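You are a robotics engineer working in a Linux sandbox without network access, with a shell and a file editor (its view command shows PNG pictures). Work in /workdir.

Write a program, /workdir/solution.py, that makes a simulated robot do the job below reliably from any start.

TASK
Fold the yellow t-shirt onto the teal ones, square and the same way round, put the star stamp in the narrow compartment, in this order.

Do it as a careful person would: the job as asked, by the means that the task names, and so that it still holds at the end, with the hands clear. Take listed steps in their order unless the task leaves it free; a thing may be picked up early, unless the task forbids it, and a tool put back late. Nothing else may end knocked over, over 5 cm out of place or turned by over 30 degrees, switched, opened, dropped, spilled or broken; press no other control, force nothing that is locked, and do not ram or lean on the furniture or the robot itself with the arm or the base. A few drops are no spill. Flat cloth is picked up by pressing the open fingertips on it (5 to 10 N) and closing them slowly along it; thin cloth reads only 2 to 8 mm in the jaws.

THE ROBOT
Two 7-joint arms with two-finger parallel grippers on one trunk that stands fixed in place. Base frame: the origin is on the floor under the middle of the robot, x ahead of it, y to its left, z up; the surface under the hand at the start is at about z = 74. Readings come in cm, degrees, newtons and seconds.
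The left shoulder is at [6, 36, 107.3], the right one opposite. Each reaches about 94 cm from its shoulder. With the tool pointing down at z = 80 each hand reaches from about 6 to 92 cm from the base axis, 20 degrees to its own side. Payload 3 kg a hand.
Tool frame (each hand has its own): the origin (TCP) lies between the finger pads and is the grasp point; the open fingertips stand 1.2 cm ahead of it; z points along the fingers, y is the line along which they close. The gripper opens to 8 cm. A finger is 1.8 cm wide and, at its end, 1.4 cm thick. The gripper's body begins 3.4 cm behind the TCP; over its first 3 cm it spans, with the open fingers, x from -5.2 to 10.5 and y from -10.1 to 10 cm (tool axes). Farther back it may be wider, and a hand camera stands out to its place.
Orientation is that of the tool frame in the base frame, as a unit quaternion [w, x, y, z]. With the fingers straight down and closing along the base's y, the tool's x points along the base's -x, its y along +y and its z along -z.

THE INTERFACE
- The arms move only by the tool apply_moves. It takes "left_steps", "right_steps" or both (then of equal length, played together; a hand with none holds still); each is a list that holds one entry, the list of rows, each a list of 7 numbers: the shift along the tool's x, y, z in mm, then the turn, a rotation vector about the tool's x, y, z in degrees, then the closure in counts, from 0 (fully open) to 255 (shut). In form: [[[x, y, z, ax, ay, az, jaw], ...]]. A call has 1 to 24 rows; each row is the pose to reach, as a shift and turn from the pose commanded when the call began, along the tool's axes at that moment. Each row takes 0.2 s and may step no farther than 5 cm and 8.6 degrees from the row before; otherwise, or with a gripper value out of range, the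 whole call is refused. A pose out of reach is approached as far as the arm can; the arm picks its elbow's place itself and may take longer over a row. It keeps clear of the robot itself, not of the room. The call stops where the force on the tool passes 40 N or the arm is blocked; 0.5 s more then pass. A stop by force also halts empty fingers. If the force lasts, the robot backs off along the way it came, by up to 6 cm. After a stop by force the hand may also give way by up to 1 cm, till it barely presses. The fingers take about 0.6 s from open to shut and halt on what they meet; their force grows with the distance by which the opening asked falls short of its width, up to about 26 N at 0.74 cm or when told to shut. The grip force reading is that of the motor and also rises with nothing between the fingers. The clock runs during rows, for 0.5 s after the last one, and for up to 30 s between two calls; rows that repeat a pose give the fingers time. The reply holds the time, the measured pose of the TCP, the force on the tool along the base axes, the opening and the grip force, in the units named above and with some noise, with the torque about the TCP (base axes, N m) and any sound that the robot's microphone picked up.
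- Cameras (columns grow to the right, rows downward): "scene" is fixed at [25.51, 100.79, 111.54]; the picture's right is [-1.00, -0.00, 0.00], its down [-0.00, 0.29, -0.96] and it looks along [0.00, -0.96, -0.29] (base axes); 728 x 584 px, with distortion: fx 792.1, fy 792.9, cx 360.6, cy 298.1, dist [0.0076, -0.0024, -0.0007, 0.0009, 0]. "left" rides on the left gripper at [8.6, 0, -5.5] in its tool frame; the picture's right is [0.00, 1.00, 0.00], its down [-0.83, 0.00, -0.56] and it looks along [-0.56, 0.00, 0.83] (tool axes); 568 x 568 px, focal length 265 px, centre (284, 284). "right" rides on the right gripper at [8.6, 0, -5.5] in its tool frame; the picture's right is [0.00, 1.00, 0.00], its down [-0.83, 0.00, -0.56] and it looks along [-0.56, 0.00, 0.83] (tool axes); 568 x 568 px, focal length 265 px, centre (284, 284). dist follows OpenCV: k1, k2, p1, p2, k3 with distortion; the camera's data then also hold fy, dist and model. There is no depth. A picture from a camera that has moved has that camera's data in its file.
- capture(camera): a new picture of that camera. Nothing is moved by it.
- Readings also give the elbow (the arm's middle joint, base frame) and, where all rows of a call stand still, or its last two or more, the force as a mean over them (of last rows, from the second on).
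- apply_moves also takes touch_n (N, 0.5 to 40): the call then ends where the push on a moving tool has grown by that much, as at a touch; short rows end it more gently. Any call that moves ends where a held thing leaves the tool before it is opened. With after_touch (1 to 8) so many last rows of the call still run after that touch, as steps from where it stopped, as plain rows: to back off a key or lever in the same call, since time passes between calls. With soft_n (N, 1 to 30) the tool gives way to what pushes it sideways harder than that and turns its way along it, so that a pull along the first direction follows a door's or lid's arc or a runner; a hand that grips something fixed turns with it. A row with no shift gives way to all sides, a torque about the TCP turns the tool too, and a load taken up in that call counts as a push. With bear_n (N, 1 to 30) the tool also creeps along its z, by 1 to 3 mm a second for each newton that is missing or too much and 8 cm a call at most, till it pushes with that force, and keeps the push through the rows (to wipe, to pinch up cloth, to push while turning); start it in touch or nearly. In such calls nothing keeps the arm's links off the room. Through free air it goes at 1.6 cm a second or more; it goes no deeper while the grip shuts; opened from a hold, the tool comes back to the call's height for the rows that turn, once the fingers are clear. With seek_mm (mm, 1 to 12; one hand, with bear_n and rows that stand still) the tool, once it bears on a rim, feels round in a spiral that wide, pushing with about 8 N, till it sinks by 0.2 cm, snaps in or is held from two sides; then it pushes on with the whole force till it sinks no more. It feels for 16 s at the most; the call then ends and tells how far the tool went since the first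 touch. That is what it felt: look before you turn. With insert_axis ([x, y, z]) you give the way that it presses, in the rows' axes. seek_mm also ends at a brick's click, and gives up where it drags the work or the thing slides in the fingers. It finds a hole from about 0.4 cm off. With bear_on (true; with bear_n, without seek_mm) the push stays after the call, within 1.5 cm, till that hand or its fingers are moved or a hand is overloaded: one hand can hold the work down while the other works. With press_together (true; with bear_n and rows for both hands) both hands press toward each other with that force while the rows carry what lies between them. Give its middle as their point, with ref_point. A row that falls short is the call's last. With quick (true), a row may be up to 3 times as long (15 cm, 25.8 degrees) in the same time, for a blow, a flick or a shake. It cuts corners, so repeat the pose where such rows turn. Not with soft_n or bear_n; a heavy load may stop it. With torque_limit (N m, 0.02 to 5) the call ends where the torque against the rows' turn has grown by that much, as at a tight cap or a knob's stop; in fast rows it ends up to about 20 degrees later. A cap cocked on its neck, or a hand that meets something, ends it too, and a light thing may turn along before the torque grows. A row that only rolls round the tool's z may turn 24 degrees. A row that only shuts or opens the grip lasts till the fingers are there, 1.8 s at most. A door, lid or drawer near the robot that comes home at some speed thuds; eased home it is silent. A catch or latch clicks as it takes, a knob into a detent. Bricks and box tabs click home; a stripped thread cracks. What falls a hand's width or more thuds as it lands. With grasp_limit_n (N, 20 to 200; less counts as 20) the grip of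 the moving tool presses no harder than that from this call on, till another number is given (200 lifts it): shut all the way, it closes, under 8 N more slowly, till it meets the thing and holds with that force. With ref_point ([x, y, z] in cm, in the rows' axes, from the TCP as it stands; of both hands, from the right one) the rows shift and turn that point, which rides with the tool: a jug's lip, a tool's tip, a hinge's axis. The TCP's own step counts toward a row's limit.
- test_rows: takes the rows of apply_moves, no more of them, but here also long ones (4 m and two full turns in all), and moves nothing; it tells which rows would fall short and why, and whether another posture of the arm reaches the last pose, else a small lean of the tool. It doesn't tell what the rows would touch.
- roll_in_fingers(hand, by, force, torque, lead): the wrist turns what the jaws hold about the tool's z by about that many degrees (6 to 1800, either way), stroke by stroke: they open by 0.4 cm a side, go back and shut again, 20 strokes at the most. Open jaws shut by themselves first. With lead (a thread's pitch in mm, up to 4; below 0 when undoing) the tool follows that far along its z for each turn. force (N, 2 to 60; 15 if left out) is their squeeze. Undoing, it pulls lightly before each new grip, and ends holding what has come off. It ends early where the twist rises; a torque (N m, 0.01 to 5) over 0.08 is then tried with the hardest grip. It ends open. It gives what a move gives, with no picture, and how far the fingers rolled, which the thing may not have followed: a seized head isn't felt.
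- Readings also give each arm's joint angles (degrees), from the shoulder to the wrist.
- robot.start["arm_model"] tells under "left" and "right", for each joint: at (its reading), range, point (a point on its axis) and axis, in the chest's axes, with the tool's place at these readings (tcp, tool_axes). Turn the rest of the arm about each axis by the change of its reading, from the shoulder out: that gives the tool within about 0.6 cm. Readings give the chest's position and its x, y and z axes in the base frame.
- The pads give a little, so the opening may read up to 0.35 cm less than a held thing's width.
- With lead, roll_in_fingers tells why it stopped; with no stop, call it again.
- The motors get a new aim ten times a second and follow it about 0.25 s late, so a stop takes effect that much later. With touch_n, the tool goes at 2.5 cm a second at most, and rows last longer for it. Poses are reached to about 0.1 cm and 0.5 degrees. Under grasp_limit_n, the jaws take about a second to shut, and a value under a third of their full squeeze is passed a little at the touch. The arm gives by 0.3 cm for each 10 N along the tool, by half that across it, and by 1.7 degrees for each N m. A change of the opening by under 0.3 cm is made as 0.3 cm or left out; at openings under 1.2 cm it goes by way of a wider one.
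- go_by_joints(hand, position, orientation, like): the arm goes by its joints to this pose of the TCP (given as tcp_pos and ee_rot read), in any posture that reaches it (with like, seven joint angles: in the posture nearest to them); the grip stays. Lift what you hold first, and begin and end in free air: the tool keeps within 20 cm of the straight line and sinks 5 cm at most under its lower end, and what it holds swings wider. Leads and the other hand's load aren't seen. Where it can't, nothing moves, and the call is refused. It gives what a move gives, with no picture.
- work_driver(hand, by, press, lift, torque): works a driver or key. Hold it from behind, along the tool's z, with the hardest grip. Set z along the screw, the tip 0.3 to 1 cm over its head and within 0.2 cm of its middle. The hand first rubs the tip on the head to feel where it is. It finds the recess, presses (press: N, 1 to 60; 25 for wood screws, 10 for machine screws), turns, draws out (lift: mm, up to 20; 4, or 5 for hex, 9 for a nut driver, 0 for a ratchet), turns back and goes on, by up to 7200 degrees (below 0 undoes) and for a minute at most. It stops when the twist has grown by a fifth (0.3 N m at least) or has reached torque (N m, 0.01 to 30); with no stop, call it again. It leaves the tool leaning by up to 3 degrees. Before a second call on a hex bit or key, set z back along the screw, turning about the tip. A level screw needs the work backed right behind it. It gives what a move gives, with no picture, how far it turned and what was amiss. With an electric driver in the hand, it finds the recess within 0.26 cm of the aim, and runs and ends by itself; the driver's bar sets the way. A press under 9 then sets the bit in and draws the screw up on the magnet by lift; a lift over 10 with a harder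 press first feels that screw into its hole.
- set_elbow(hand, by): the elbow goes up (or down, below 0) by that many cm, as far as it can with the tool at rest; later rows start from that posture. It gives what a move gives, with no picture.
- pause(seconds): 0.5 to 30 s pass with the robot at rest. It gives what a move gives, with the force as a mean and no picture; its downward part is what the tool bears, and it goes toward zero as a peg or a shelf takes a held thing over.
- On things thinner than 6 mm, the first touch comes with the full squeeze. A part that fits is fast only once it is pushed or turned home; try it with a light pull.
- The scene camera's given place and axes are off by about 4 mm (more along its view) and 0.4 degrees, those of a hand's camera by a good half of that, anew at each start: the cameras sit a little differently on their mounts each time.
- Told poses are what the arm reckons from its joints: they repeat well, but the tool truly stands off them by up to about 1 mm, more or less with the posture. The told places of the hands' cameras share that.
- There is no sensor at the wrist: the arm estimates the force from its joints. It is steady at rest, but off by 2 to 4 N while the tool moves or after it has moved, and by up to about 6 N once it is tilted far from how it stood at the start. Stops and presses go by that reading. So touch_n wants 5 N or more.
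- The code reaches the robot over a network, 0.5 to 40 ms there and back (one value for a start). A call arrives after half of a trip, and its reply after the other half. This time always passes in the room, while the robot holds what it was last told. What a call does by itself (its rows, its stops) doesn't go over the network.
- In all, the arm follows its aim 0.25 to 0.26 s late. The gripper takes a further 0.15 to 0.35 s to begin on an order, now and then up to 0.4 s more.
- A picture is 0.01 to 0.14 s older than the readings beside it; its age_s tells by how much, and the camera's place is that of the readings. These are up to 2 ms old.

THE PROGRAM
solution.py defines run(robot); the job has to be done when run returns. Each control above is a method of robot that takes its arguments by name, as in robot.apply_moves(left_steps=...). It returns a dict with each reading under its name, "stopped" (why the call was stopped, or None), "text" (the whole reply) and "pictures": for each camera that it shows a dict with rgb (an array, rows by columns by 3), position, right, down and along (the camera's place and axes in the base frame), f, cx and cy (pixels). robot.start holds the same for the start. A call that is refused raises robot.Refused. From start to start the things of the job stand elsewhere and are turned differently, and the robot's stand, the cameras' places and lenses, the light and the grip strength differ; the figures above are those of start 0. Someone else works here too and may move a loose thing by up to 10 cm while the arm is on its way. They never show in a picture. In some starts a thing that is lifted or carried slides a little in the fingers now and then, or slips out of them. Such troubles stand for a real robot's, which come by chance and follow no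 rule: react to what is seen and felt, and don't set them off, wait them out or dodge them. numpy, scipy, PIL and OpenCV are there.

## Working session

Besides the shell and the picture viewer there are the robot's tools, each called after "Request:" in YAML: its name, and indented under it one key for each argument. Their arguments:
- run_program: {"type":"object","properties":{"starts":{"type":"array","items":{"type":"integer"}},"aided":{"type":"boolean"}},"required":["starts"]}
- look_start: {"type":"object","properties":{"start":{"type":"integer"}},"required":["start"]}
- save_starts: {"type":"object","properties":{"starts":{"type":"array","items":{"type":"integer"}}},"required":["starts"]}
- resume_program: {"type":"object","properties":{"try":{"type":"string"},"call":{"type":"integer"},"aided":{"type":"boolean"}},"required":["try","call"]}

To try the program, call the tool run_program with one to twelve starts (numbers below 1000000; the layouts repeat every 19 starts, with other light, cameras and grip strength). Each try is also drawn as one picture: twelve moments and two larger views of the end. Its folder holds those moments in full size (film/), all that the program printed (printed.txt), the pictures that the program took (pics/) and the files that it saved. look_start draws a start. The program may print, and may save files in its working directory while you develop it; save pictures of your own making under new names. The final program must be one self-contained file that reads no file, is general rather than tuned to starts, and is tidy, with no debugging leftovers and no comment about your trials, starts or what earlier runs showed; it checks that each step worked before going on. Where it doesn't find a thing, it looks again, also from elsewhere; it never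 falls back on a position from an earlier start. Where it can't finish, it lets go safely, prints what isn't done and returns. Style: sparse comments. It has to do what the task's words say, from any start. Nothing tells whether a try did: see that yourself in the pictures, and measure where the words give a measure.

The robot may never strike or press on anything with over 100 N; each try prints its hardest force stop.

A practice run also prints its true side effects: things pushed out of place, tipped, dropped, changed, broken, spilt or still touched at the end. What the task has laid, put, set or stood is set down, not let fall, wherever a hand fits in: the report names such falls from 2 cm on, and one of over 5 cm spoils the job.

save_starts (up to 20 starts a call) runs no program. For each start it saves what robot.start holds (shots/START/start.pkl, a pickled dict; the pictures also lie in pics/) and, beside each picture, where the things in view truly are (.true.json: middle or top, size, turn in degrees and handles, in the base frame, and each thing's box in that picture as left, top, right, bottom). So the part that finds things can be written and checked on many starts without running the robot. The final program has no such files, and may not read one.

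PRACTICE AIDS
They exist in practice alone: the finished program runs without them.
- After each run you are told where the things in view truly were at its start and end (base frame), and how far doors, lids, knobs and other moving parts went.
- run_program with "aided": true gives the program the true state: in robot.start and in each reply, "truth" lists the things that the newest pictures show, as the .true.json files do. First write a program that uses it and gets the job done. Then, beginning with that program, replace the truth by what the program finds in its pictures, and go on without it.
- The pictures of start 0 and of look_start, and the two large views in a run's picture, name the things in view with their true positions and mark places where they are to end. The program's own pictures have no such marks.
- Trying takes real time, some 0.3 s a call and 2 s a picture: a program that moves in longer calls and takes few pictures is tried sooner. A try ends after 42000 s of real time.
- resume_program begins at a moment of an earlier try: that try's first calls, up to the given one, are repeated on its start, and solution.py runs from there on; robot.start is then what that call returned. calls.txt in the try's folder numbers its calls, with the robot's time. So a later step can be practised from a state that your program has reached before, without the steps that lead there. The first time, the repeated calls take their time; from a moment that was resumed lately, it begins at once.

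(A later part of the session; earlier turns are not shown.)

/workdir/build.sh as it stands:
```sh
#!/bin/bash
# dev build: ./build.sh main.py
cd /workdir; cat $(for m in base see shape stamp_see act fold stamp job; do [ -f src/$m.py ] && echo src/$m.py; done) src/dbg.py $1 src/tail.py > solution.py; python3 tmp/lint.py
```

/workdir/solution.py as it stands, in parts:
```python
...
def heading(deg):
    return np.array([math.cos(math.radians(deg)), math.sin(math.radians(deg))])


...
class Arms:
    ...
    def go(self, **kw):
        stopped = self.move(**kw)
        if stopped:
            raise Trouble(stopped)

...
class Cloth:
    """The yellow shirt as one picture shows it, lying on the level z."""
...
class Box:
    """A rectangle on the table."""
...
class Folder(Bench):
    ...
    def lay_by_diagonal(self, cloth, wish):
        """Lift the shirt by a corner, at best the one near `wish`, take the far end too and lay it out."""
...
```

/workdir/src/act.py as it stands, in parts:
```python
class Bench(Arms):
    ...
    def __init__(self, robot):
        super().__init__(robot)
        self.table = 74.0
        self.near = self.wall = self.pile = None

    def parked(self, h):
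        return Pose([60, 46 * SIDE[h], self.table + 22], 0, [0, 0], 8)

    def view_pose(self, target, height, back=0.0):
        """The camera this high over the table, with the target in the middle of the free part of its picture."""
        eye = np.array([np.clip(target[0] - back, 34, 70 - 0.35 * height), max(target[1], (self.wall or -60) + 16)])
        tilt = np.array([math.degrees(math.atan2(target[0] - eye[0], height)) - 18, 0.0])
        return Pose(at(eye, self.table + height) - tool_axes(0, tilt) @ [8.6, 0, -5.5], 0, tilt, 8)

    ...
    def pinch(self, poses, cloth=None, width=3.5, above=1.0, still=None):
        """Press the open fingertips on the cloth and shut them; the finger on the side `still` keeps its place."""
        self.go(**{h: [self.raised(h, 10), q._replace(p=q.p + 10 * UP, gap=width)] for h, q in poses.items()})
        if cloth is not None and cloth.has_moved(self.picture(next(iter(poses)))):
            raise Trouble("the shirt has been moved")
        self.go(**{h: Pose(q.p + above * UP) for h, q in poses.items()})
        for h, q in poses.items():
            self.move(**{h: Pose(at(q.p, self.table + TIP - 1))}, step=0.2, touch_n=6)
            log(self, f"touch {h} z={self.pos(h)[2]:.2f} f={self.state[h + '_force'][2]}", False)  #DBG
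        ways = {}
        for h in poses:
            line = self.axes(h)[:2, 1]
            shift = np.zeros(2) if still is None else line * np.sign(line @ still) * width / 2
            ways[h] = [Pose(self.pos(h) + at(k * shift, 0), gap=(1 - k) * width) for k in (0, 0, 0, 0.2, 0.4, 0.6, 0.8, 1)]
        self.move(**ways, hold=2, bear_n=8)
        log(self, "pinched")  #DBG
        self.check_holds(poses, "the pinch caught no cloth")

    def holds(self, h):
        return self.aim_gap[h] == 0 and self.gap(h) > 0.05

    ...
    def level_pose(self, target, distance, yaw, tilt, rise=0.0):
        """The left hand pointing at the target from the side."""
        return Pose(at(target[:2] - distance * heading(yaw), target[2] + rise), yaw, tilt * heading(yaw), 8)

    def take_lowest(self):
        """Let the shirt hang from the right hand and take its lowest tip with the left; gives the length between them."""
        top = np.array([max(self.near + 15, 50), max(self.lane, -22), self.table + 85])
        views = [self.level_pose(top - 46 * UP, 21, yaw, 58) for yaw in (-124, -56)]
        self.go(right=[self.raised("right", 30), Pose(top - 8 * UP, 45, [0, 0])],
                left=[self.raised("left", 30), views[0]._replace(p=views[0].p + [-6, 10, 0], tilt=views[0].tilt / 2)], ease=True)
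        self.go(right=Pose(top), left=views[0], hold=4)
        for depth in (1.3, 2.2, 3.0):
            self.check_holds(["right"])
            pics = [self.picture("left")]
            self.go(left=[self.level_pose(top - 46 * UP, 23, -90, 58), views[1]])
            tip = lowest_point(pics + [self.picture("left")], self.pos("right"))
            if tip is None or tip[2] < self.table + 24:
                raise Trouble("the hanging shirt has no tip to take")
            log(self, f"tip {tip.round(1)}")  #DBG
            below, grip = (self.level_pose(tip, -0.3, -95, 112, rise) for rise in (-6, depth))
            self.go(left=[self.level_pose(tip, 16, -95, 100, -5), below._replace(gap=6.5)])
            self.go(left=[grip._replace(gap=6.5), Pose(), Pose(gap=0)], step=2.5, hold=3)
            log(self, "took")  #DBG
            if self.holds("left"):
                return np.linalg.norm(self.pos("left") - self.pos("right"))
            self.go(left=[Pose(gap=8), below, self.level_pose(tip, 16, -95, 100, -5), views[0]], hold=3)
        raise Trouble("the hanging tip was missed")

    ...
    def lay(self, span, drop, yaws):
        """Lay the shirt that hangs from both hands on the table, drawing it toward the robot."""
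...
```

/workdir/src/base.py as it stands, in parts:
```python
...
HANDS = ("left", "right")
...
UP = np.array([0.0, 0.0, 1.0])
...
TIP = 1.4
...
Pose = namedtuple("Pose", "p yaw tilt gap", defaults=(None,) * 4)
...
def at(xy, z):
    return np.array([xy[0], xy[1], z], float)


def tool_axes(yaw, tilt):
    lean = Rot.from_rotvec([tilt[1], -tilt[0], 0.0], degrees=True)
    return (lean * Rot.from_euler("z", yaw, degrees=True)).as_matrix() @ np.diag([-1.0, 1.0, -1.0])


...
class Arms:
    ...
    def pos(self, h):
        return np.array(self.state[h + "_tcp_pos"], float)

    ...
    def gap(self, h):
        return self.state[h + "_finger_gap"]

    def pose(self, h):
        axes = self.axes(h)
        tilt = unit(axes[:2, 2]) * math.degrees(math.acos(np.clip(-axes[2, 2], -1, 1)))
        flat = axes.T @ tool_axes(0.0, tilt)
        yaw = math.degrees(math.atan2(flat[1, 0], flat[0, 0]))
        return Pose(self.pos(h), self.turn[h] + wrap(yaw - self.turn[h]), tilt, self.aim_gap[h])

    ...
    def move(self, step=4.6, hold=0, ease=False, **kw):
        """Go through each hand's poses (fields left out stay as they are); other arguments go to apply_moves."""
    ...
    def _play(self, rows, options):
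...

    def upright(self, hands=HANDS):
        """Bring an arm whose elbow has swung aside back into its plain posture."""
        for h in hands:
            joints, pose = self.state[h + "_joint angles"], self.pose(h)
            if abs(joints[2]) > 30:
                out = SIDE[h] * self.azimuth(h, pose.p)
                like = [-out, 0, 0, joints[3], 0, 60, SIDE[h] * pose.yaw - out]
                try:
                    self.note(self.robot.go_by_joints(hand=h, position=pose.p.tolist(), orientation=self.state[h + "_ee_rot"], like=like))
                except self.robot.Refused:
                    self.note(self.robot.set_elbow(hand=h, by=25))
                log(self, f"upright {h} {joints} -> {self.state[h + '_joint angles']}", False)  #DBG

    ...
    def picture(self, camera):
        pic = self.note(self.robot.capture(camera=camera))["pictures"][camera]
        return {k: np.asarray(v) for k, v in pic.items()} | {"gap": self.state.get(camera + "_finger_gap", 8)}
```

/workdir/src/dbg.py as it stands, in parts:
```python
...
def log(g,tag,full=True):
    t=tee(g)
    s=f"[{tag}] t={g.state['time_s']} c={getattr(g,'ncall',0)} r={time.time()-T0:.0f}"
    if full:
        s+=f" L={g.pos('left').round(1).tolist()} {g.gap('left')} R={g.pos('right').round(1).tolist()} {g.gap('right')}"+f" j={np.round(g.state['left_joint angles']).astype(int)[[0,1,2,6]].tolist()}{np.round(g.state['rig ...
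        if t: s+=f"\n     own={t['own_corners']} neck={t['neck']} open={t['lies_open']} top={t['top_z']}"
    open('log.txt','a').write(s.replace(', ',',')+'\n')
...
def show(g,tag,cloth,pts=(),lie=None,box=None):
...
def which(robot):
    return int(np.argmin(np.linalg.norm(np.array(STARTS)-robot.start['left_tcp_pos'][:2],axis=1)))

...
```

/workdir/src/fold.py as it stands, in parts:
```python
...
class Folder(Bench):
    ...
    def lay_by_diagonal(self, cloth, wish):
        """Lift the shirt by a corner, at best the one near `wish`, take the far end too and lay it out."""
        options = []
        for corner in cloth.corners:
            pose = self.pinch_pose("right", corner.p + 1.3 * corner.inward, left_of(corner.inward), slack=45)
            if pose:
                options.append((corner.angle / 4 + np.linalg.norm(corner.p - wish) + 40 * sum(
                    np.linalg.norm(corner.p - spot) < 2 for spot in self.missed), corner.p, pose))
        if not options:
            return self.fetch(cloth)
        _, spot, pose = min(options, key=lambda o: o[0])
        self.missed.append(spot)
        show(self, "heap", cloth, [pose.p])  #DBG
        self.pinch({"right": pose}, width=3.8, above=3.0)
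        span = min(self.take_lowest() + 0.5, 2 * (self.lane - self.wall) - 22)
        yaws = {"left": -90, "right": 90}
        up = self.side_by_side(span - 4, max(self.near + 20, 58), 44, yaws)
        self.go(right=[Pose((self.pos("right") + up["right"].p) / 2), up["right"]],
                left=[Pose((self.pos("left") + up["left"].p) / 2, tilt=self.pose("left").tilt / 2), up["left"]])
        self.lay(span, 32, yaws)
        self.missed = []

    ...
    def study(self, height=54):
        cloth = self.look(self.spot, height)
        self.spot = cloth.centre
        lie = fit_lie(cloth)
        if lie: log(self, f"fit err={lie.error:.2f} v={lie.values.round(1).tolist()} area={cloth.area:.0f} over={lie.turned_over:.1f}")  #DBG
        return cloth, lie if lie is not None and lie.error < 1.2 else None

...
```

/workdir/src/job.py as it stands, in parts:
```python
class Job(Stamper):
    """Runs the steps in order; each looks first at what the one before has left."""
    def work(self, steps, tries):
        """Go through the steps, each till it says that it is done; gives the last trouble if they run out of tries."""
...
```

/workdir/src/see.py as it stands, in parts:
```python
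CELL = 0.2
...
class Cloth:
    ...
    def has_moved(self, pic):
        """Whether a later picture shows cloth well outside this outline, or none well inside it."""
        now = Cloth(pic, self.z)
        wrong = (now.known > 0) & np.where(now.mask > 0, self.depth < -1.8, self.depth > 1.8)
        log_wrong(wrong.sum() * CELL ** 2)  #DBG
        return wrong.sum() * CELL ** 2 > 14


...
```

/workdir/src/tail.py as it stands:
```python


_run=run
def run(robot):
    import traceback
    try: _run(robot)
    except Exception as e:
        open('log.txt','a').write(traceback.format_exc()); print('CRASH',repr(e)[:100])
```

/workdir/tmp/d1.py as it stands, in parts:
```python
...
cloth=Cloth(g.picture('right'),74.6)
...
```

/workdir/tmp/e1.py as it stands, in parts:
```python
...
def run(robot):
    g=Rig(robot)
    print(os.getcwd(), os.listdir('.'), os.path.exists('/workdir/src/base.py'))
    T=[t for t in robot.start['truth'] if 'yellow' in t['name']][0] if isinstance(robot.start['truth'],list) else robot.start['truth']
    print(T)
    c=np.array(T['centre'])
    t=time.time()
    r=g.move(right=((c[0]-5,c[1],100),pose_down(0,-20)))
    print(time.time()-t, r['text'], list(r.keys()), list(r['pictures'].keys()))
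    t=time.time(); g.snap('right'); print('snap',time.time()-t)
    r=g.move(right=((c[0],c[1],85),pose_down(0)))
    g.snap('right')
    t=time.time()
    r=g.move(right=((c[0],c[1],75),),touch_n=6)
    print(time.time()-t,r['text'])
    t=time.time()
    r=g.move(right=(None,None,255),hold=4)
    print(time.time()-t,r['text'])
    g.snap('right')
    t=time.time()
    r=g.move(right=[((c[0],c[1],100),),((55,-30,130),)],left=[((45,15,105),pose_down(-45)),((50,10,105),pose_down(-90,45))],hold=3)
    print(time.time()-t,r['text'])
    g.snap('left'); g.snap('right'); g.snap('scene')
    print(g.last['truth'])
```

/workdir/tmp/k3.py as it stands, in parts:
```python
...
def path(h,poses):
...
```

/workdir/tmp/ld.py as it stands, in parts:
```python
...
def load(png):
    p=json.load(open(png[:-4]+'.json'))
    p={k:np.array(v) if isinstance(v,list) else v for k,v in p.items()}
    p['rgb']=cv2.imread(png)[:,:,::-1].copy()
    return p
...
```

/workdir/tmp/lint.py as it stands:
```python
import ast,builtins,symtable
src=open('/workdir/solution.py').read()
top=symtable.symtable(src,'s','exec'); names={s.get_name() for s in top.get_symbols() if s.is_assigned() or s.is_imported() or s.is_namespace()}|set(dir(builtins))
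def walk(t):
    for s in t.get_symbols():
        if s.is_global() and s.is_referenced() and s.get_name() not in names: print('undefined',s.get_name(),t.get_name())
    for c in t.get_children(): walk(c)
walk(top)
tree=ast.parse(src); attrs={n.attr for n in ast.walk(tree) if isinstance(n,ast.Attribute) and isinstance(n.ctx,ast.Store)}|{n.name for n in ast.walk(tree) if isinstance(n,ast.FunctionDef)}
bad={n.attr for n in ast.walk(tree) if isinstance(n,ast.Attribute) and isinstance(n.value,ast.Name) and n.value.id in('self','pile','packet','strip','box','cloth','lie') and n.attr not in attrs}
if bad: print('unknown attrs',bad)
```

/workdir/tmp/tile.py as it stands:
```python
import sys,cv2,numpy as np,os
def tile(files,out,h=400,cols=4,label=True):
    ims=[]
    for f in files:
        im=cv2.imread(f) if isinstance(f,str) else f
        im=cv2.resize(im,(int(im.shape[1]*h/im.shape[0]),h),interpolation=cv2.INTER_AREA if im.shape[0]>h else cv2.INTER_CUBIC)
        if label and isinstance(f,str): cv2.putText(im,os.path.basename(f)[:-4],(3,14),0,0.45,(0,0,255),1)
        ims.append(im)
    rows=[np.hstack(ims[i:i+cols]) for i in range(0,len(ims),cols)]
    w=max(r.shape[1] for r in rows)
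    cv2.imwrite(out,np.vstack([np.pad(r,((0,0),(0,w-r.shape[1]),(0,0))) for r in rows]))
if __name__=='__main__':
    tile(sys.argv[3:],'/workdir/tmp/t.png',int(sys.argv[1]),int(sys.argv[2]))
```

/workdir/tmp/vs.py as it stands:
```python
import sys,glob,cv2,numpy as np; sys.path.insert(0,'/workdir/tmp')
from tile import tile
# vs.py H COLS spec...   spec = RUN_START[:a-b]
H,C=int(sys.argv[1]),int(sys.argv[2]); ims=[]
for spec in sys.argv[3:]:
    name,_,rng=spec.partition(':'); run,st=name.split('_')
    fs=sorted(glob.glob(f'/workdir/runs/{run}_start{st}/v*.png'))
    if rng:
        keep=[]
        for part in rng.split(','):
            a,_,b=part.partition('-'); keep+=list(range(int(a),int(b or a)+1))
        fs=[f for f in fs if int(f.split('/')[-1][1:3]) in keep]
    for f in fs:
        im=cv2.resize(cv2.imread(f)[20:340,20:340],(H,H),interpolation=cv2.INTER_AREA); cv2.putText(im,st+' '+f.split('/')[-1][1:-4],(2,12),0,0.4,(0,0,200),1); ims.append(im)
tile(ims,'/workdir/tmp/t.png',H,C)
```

View /workdir/tmp/t.png

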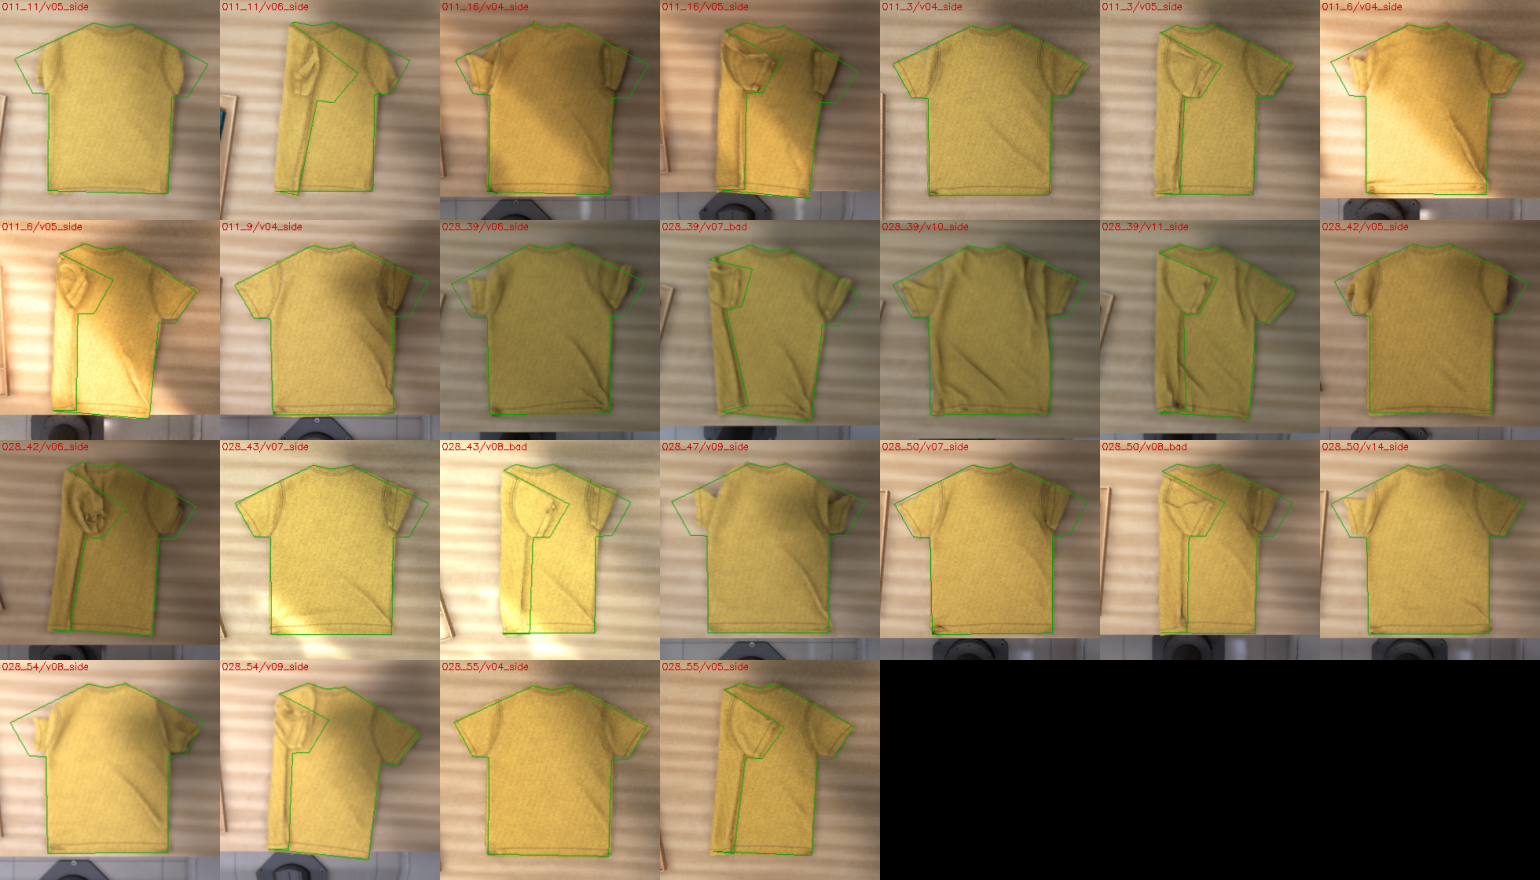

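```bash
cd /workdir && python3 - <<'E'
import pickle,json,glob
pic,t=pickle.load(open('runs/028_start55/v11_box.pkl','rb')); print(t)
for f in glob.glob('shots/17/pics/*scene.true.json'):
    for t in json.load(open(f))['things']:
        if 'teal' in t['name'] or 'folded' in t['name']: print(t)
E
cat runs/028_start55/printed.txt | cut -c1-900 | tail -20; grep -E "^\[pile|box \[" runs/028_start55/log.txt | cut -c1-120; python3 tmp/vs.py 420 3 028_55:9-11
```

```text
{'name': 'yellow t-shirt', 'centre': [48.0, 21.8, 79.8], 'corners': [[36.8, 29.2, 79.7], [40.1, 11.1, 79.3], [59.8, 14.3, 79.5], [55.8, 32.7, 79.2]], 'top_z': 82.2, 'own_corners': [[57.1, 26.1, 79.7], [58.9, 19.7, 80.0], [48.3, 24.5, 79.7], [46.5, 26.5, 79.6]], 'lies_open': 0.28, 'neck': [59.1, 23.9, 78.9]}
{'name': 'folded teal t-shirt', 'centre': [48.2, 21.2, 77.6], 'size': [18.9, 22.9, 2.1], 'yaw': -79.0, 'tilt': 0, 'foot_top_z': [76.6, 78.7], 'box': [202, 325, 316, 365]}
{'name': 'folded teal t-shirt', 'centre': [49.0, 22.0, 75.5], 'size': [18.9, 22.9, 2.1], 'yaw': -80.0, 'tilt': 0, 'foot_top_z': [74.3, 76.7], 'box': [202, 341, 315, 374]}
Not done: the stamp is not in the narrow compartment: the stamp is not in view
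[pile [47.98 21.23] 12.0 [20.93 17.62] ends -10.68 11.25 top 77.83] t=5.2 c=5 r=6
[box [ 56.3 -14.9] -4.3 [43. 18.] ends -22.1 22.5 bulge 1.0 dent 1.9] t=199.4 c=81 r=1380 L=[60.0,45.8,96.0] 8.0 R=[61.1
[box [ 54.2 -16.9] 4.5 [43.2 18.5] ends -22.0 22.7 bulge 1.0 dent 1.0] t=220.3 c=91 r=1480 L=[59.9,45.9,96.1] 7.97 R=[61
[box [ 43.1 -17.6] -175.5 [20.8 18.9] ends -10.6 11.7 bulge 1.3 dent 1.2] t=252.9 c=104 r=1701 L=[60.2,45.8,95.9] 8.0 R=
[box [ 48.8 -19.4] 3.8 [20.8 18.6] ends -10.9 11.5 bulge 1.1 dent 0.9] t=281.1 c=115 r=1976 L=[60.1,45.8,95.9] 8.0 R=[54
[pile [48.01 21.22] 11.9 [21.   17.71] ends -10.74 11.32 top 77.71] t=287.5 c=120 r=1983
[box [ 48.8 -19.4] 3.8 [20.8 18.5] ends -10.9 11.5 bulge 1.1 dent 0.9] t=292.5 c=123 r=1988 L=[60.0,46.1,95.9] 8.0 R=[55
[pile seen by left: shift [ 0.2  -0.33] turn -0.3] t=314.1 c=132 r=2252
[box [49.  21.7] 9.7 [21.4 19. ] ends -10.9 12.1 bulge 1.4 dent 1.2] t=340.9 c=143 r=2514 L=[54.6,21.3,108.7] 8.0 R=[60.
```

View /workdir/runs/028_start55/film.png

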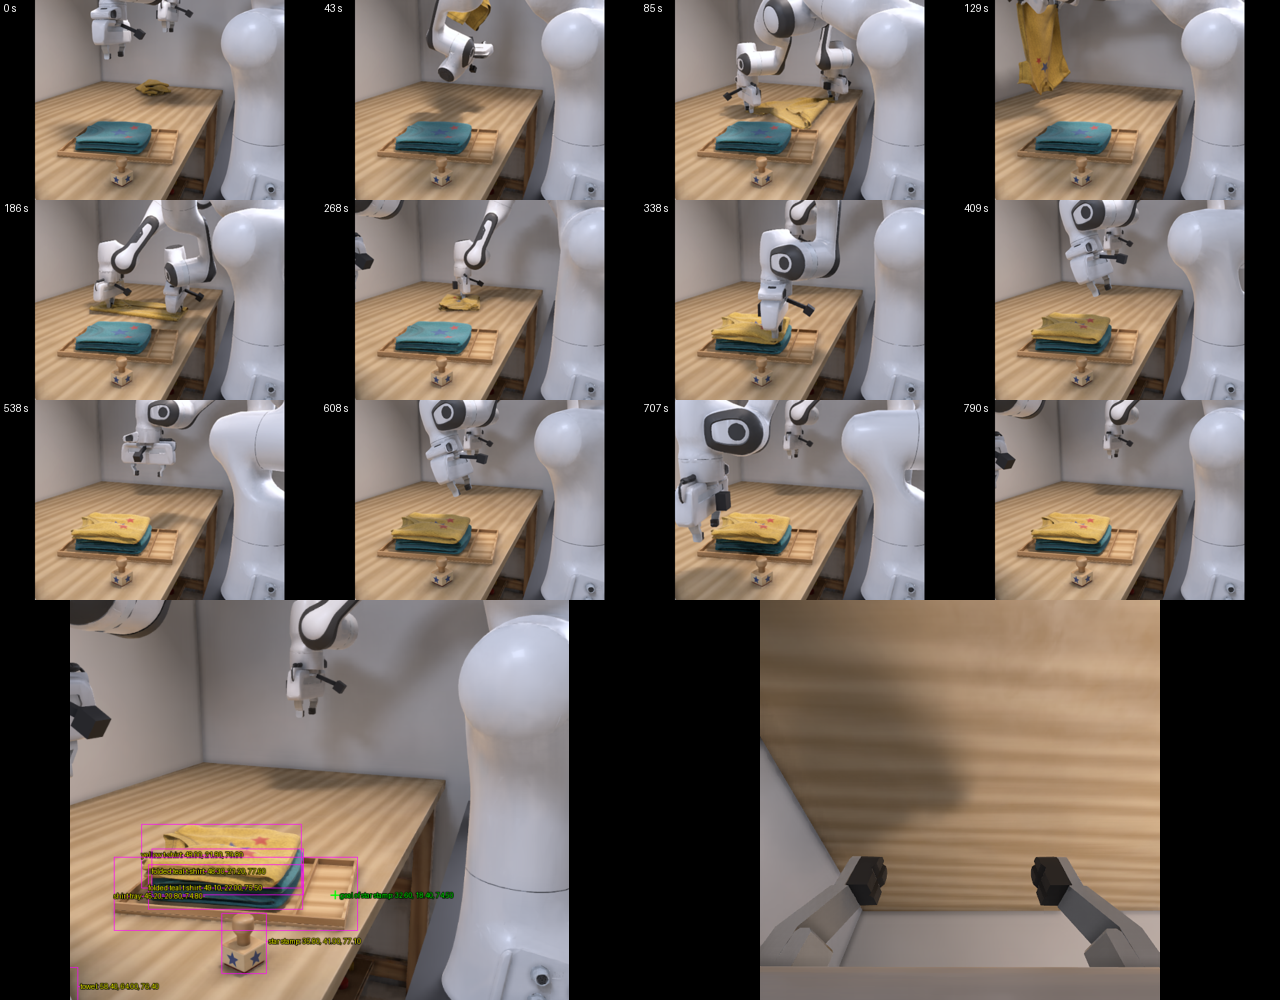

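```bash
cd /workdir && cp -r src src_028 && python3 - <<'E'
def sub(f,a,b,n=1):
    s=open(f).read(); assert s.count(a)>=1,(f,a); open(f,'w').write(s.replace(a,b) if n==0 else s.replace(a,b,n))
f='src/act.py'
sub(f,'''        self.near = self.wall = self.pile = None
''','''        self.near = self.wall = self.pile = None
        self.doubted = np.zeros(2)
''')
sub(f,'''        if cloth is not None and cloth.has_moved(self.picture(next(iter(poses)))):
            raise''','''        if cloth is not None and np.linalg.norm(cloth.centre - self.doubted) > 0.8 and cloth.has_moved(self.picture(next(iter(poses)))):
            self.doubted = cloth.centre
            raise''')
sub(f,'''np.sign(line @ still) * width / 2''','''np.sign(line @ for_hand(still, h)) * width / 2''')
sub(f,'''        self.move(**ways, hold=2, bear_n=8)
''','''        on_wood = all(self.pos(h)[2] < self.table + TIP - 0.08 for h in poses)
        if self.move(**ways, hold=2, bear_n=3 if on_wood else 8):
            self.move(**{h: Pose(at(way[-1].p, self.pos(h)[2] + 0.1), gap=0) for h, way in ways.items()}, hold=4)
''')
sub(f,'''return self.aim_gap[h] == 0 and self.gap(h) > 0.05''','''return self.aim_gap[h] == 0 and 0.05 < self.gap(h) < 1.8''')
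sub(f,'''    def take_lowest(self):''','''    def take_lowest(self, yaw):''')
sub(f,'''Pose(top - 8 * UP, 45, [0, 0])''','''Pose(top - 8 * UP, yaw, [0, 0])''')
sub(f,'''for yaw in (-124, -56)]''','''for way in (-124, -56)]''')
sub(f,'''self.level_pose(top - 46 * UP, 21, yaw, 58) for''','''self.level_pose(top - 46 * UP, 21, way, 58) for''')
sub('src/base.py','''def tool_axes(''','''def for_hand(value, h):
    return value[h] if isinstance(value, dict) else value


def tool_axes(''')
sub('src/see.py','wrong.sum() * CELL ** 2 > 14','wrong.sum() * CELL ** 2 > 20')
f='src/fold.py'
sub(f,'''        span = min(self.take_lowest() + 0.5, 2 * (self.lane - self.wall) - 22)
        yaws = {"left": -90, "right": 90}
''','''        span = min(self.take_lowest(self.hang[0]) + 0.5, 2 * (self.lane - self.wall) - 22)
        yaws = {"left": -90, "right": self.hang[1]}
''')
sub(f,'''        self.lay(span, 32, yaws)
        self.missed''','''        if self.hang[2]: self.shake()
        self.lay(span, 32, yaws)
        self.missed''')
sub('src/base.py','''    def upright(''','''    def shake(self, hands=HANDS):
        """Swing what the hands hold to and fro."""
        swings = [(6, 0), (-6, 0), (-6, 0), (6, 0), (6, 0), (-6, 0), (-6, 0), (0, 5), (0, -5), (0, 5), (0, -5), (0, 0), (0, 0), (0, 0), (0, 0)]
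        poses = {h: self.pose(h) for h in hands}
        self._play({h: [q._replace(p=q.p + [x, 0, z]) for x, z in swings] for h, q in poses.items()}, {"quick": True})
        log(self, "shaken")  #DBG

    def upright(''')
E
cat > tmp/e20.py <<'E'
LIMIT=1500
def run(robot):
    g=Job(robot); k=which(robot)
    g.hang=[(-80,-80,0),(165,165,0),(45,90,1)][k%3]
    log(g,f"variant {g.hang}",False)
    g.work([g.find_pile,g.find_table],5)
    g.work([g.spread],1)
    c,l=g.study(); show(g,'end',c,lie=l)
E
./build.sh tmp/e20.py; cat tmp/d1.py | head -30; cat tmp/fake.py | head -50
```

```text
import os,sys
sys.path.insert(0,'/workdir/tmp'); os.makedirs('/workdir/tmp/dry',exist_ok=True); os.chdir('/workdir/tmp/dry')
from fake import Fake
exec(open('/workdir/solution.py').read())
r=Fake(3); g=Bench(r); g.near,g.wall,g.tray_side=30,-69,10
cloth=Cloth(g.picture('right'),74.6)
g.go(right=g.view_pose('right',[52,-40],46),left=g.parked('left')); print(g.pose('right'))
h=g.pick_heap(cloth); print(g.pose('right'))
lowest_point=lambda pics,top: top-[0,0,52]
print(g.take_lowest(h)); print(r.t)
g.go(**{h: Pose(gap=8)}, hold=2); h=OTHER[h]
g.go(**{OTHER[h]: Pose(g.pos(OTHER[h]) + [0, -14 * SIDE[h], -6])})
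d=g.take_lowest(h); print(r.t)
up = g.hold_up(d - 6, 42, 55, {"left": -90, "right": 90})
mid = (g.pos(OTHER[h]) + up[OTHER[h]].p) / 2
g.go(**{h: [Pose((g.pos(h) + up[h].p) / 2), up[h]], OTHER[h]: [Pose(mid, tilt=g.pose(OTHER[h]).tilt / 2), up[OTHER[h]]]})
d = g.tighten(52); g.lay(d, 33, g.near + 2); print(r.t)
g.go(right=g.view_pose('right',[62,-22],54),left=g.parked('left')); print(g.pose('right'),r.t)
"""kinematic dry-run robot: checks row limits and IK reach; pictures come from a callback"""
import numpy as np, pickle, kin
from scipy.spatial.transform import Rotation as Rot
class Fake:
    class Refused(Exception): pass
    def __init__(s,k=0,verbose=True):
        s.start=pickle.load(open(f'/workdir/shots/{k}/start.pkl','rb')); s.st=dict(s.start); s.t=0; s.v=verbose
        s.q={h:np.array(s.start[h+'_joint angles']) for h in('left','right')}
    def apply_moves(s,**kw):
        for h in('left','right'):
            if h+'_steps' not in kw: continue
            rows=np.array(kw[h+'_steps'][0]); assert len(rows)<=24
            p0=np.array(s.st[h+'_tcp_pos']); w,x,y,z=s.st[h+'_ee_rot']; R0=Rot.from_quat([x,y,z,w])
            said=False;pp,Rp=p0,R0;k=3 if kw.get('quick') else 1
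            for i,r in enumerate(rows):
                p=p0+R0.apply(r[:3]/10);R=R0*Rot.from_rotvec(r[3:6],degrees=True)
                assert np.linalg.norm(p-pp)<=5*k and np.degrees((Rp.inv()*R).magnitude())<=8.6*k,(h,i,np.linalg.norm(p-pp),np.degrees((Rp.inv()*R).magnitude()))
                pp,Rp=p,R
                q0=s.q[h].copy(); q0[2]*=0.7; s.q[h],e,a=kin.ik(h,p,R.as_matrix(),q0)
                if (e>0.5 or a>2) and s.v and not said: said=True; print(round(s.t),'  short',h,p.round(0),round(e,1),round(a,1),s.q[h].round(0))
            x,y,z,w=R.as_quat(); s.st[h+'_tcp_pos']=p.tolist(); s.st[h+'_ee_rot']=[w,x,y,z]; s.st[h+'_finger_gap']=max(0.2,8*(1-rows[-1][6]/255))
        s.t+=len(rows)*0.2+0.5; s.st['time_s']=round(s.t,1)
        return dict(s.st,stopped=None)
    def pause(s,seconds): return dict(s.st)
    def capture(s,camera): return dict(s.st)
```

```bash
cd /workdir && sed -i 's/bear_n=3 if on_wood/bear_n=5 if on_wood/' src/act.py && ./build.sh tmp/e20.py && cat > tmp/d2.py <<'E'
import os,sys
sys.path.insert(0,'/workdir/tmp'); os.makedirs('/workdir/tmp/dry',exist_ok=True); os.chdir('/workdir/tmp/dry')
from fake import Fake
exec(open('/workdir/solution.py').read())
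class F(Fake):
    def apply_moves(s,**kw): return dict(super().apply_moves(**kw),text='')
    def capture(s,camera): return dict(s.st)
pic,t=pickle.load(open('/workdir/runs/028_start40/v01_heap.pkl','rb'))
lowest_point=lambda pics,top: top-[0,0,50]
for hang in [(-80,-80,0),(165,165,0),(45,90,1)]:
    r=F(2); g=Job(r); g.near,g.wall=28,-75; g.pile=Box([50.5,12.6],-19,[21,17.5]); g.pile.top=77.7; g.hang=hang
    g.go(right=g.view_pose([62,-42],54),left=g.parked('left'))
    c=Cloth(pic,74.6); g.lay_by_diagonal(c,c.centre+14*heading(115)); print(hang,r.t)
E
python3 tmp/d2.py
```

```text
(-80, -80, 0) 42.7
(165, 165, 0) 46.1
(45, 90, 1) 46.400000000000006
```

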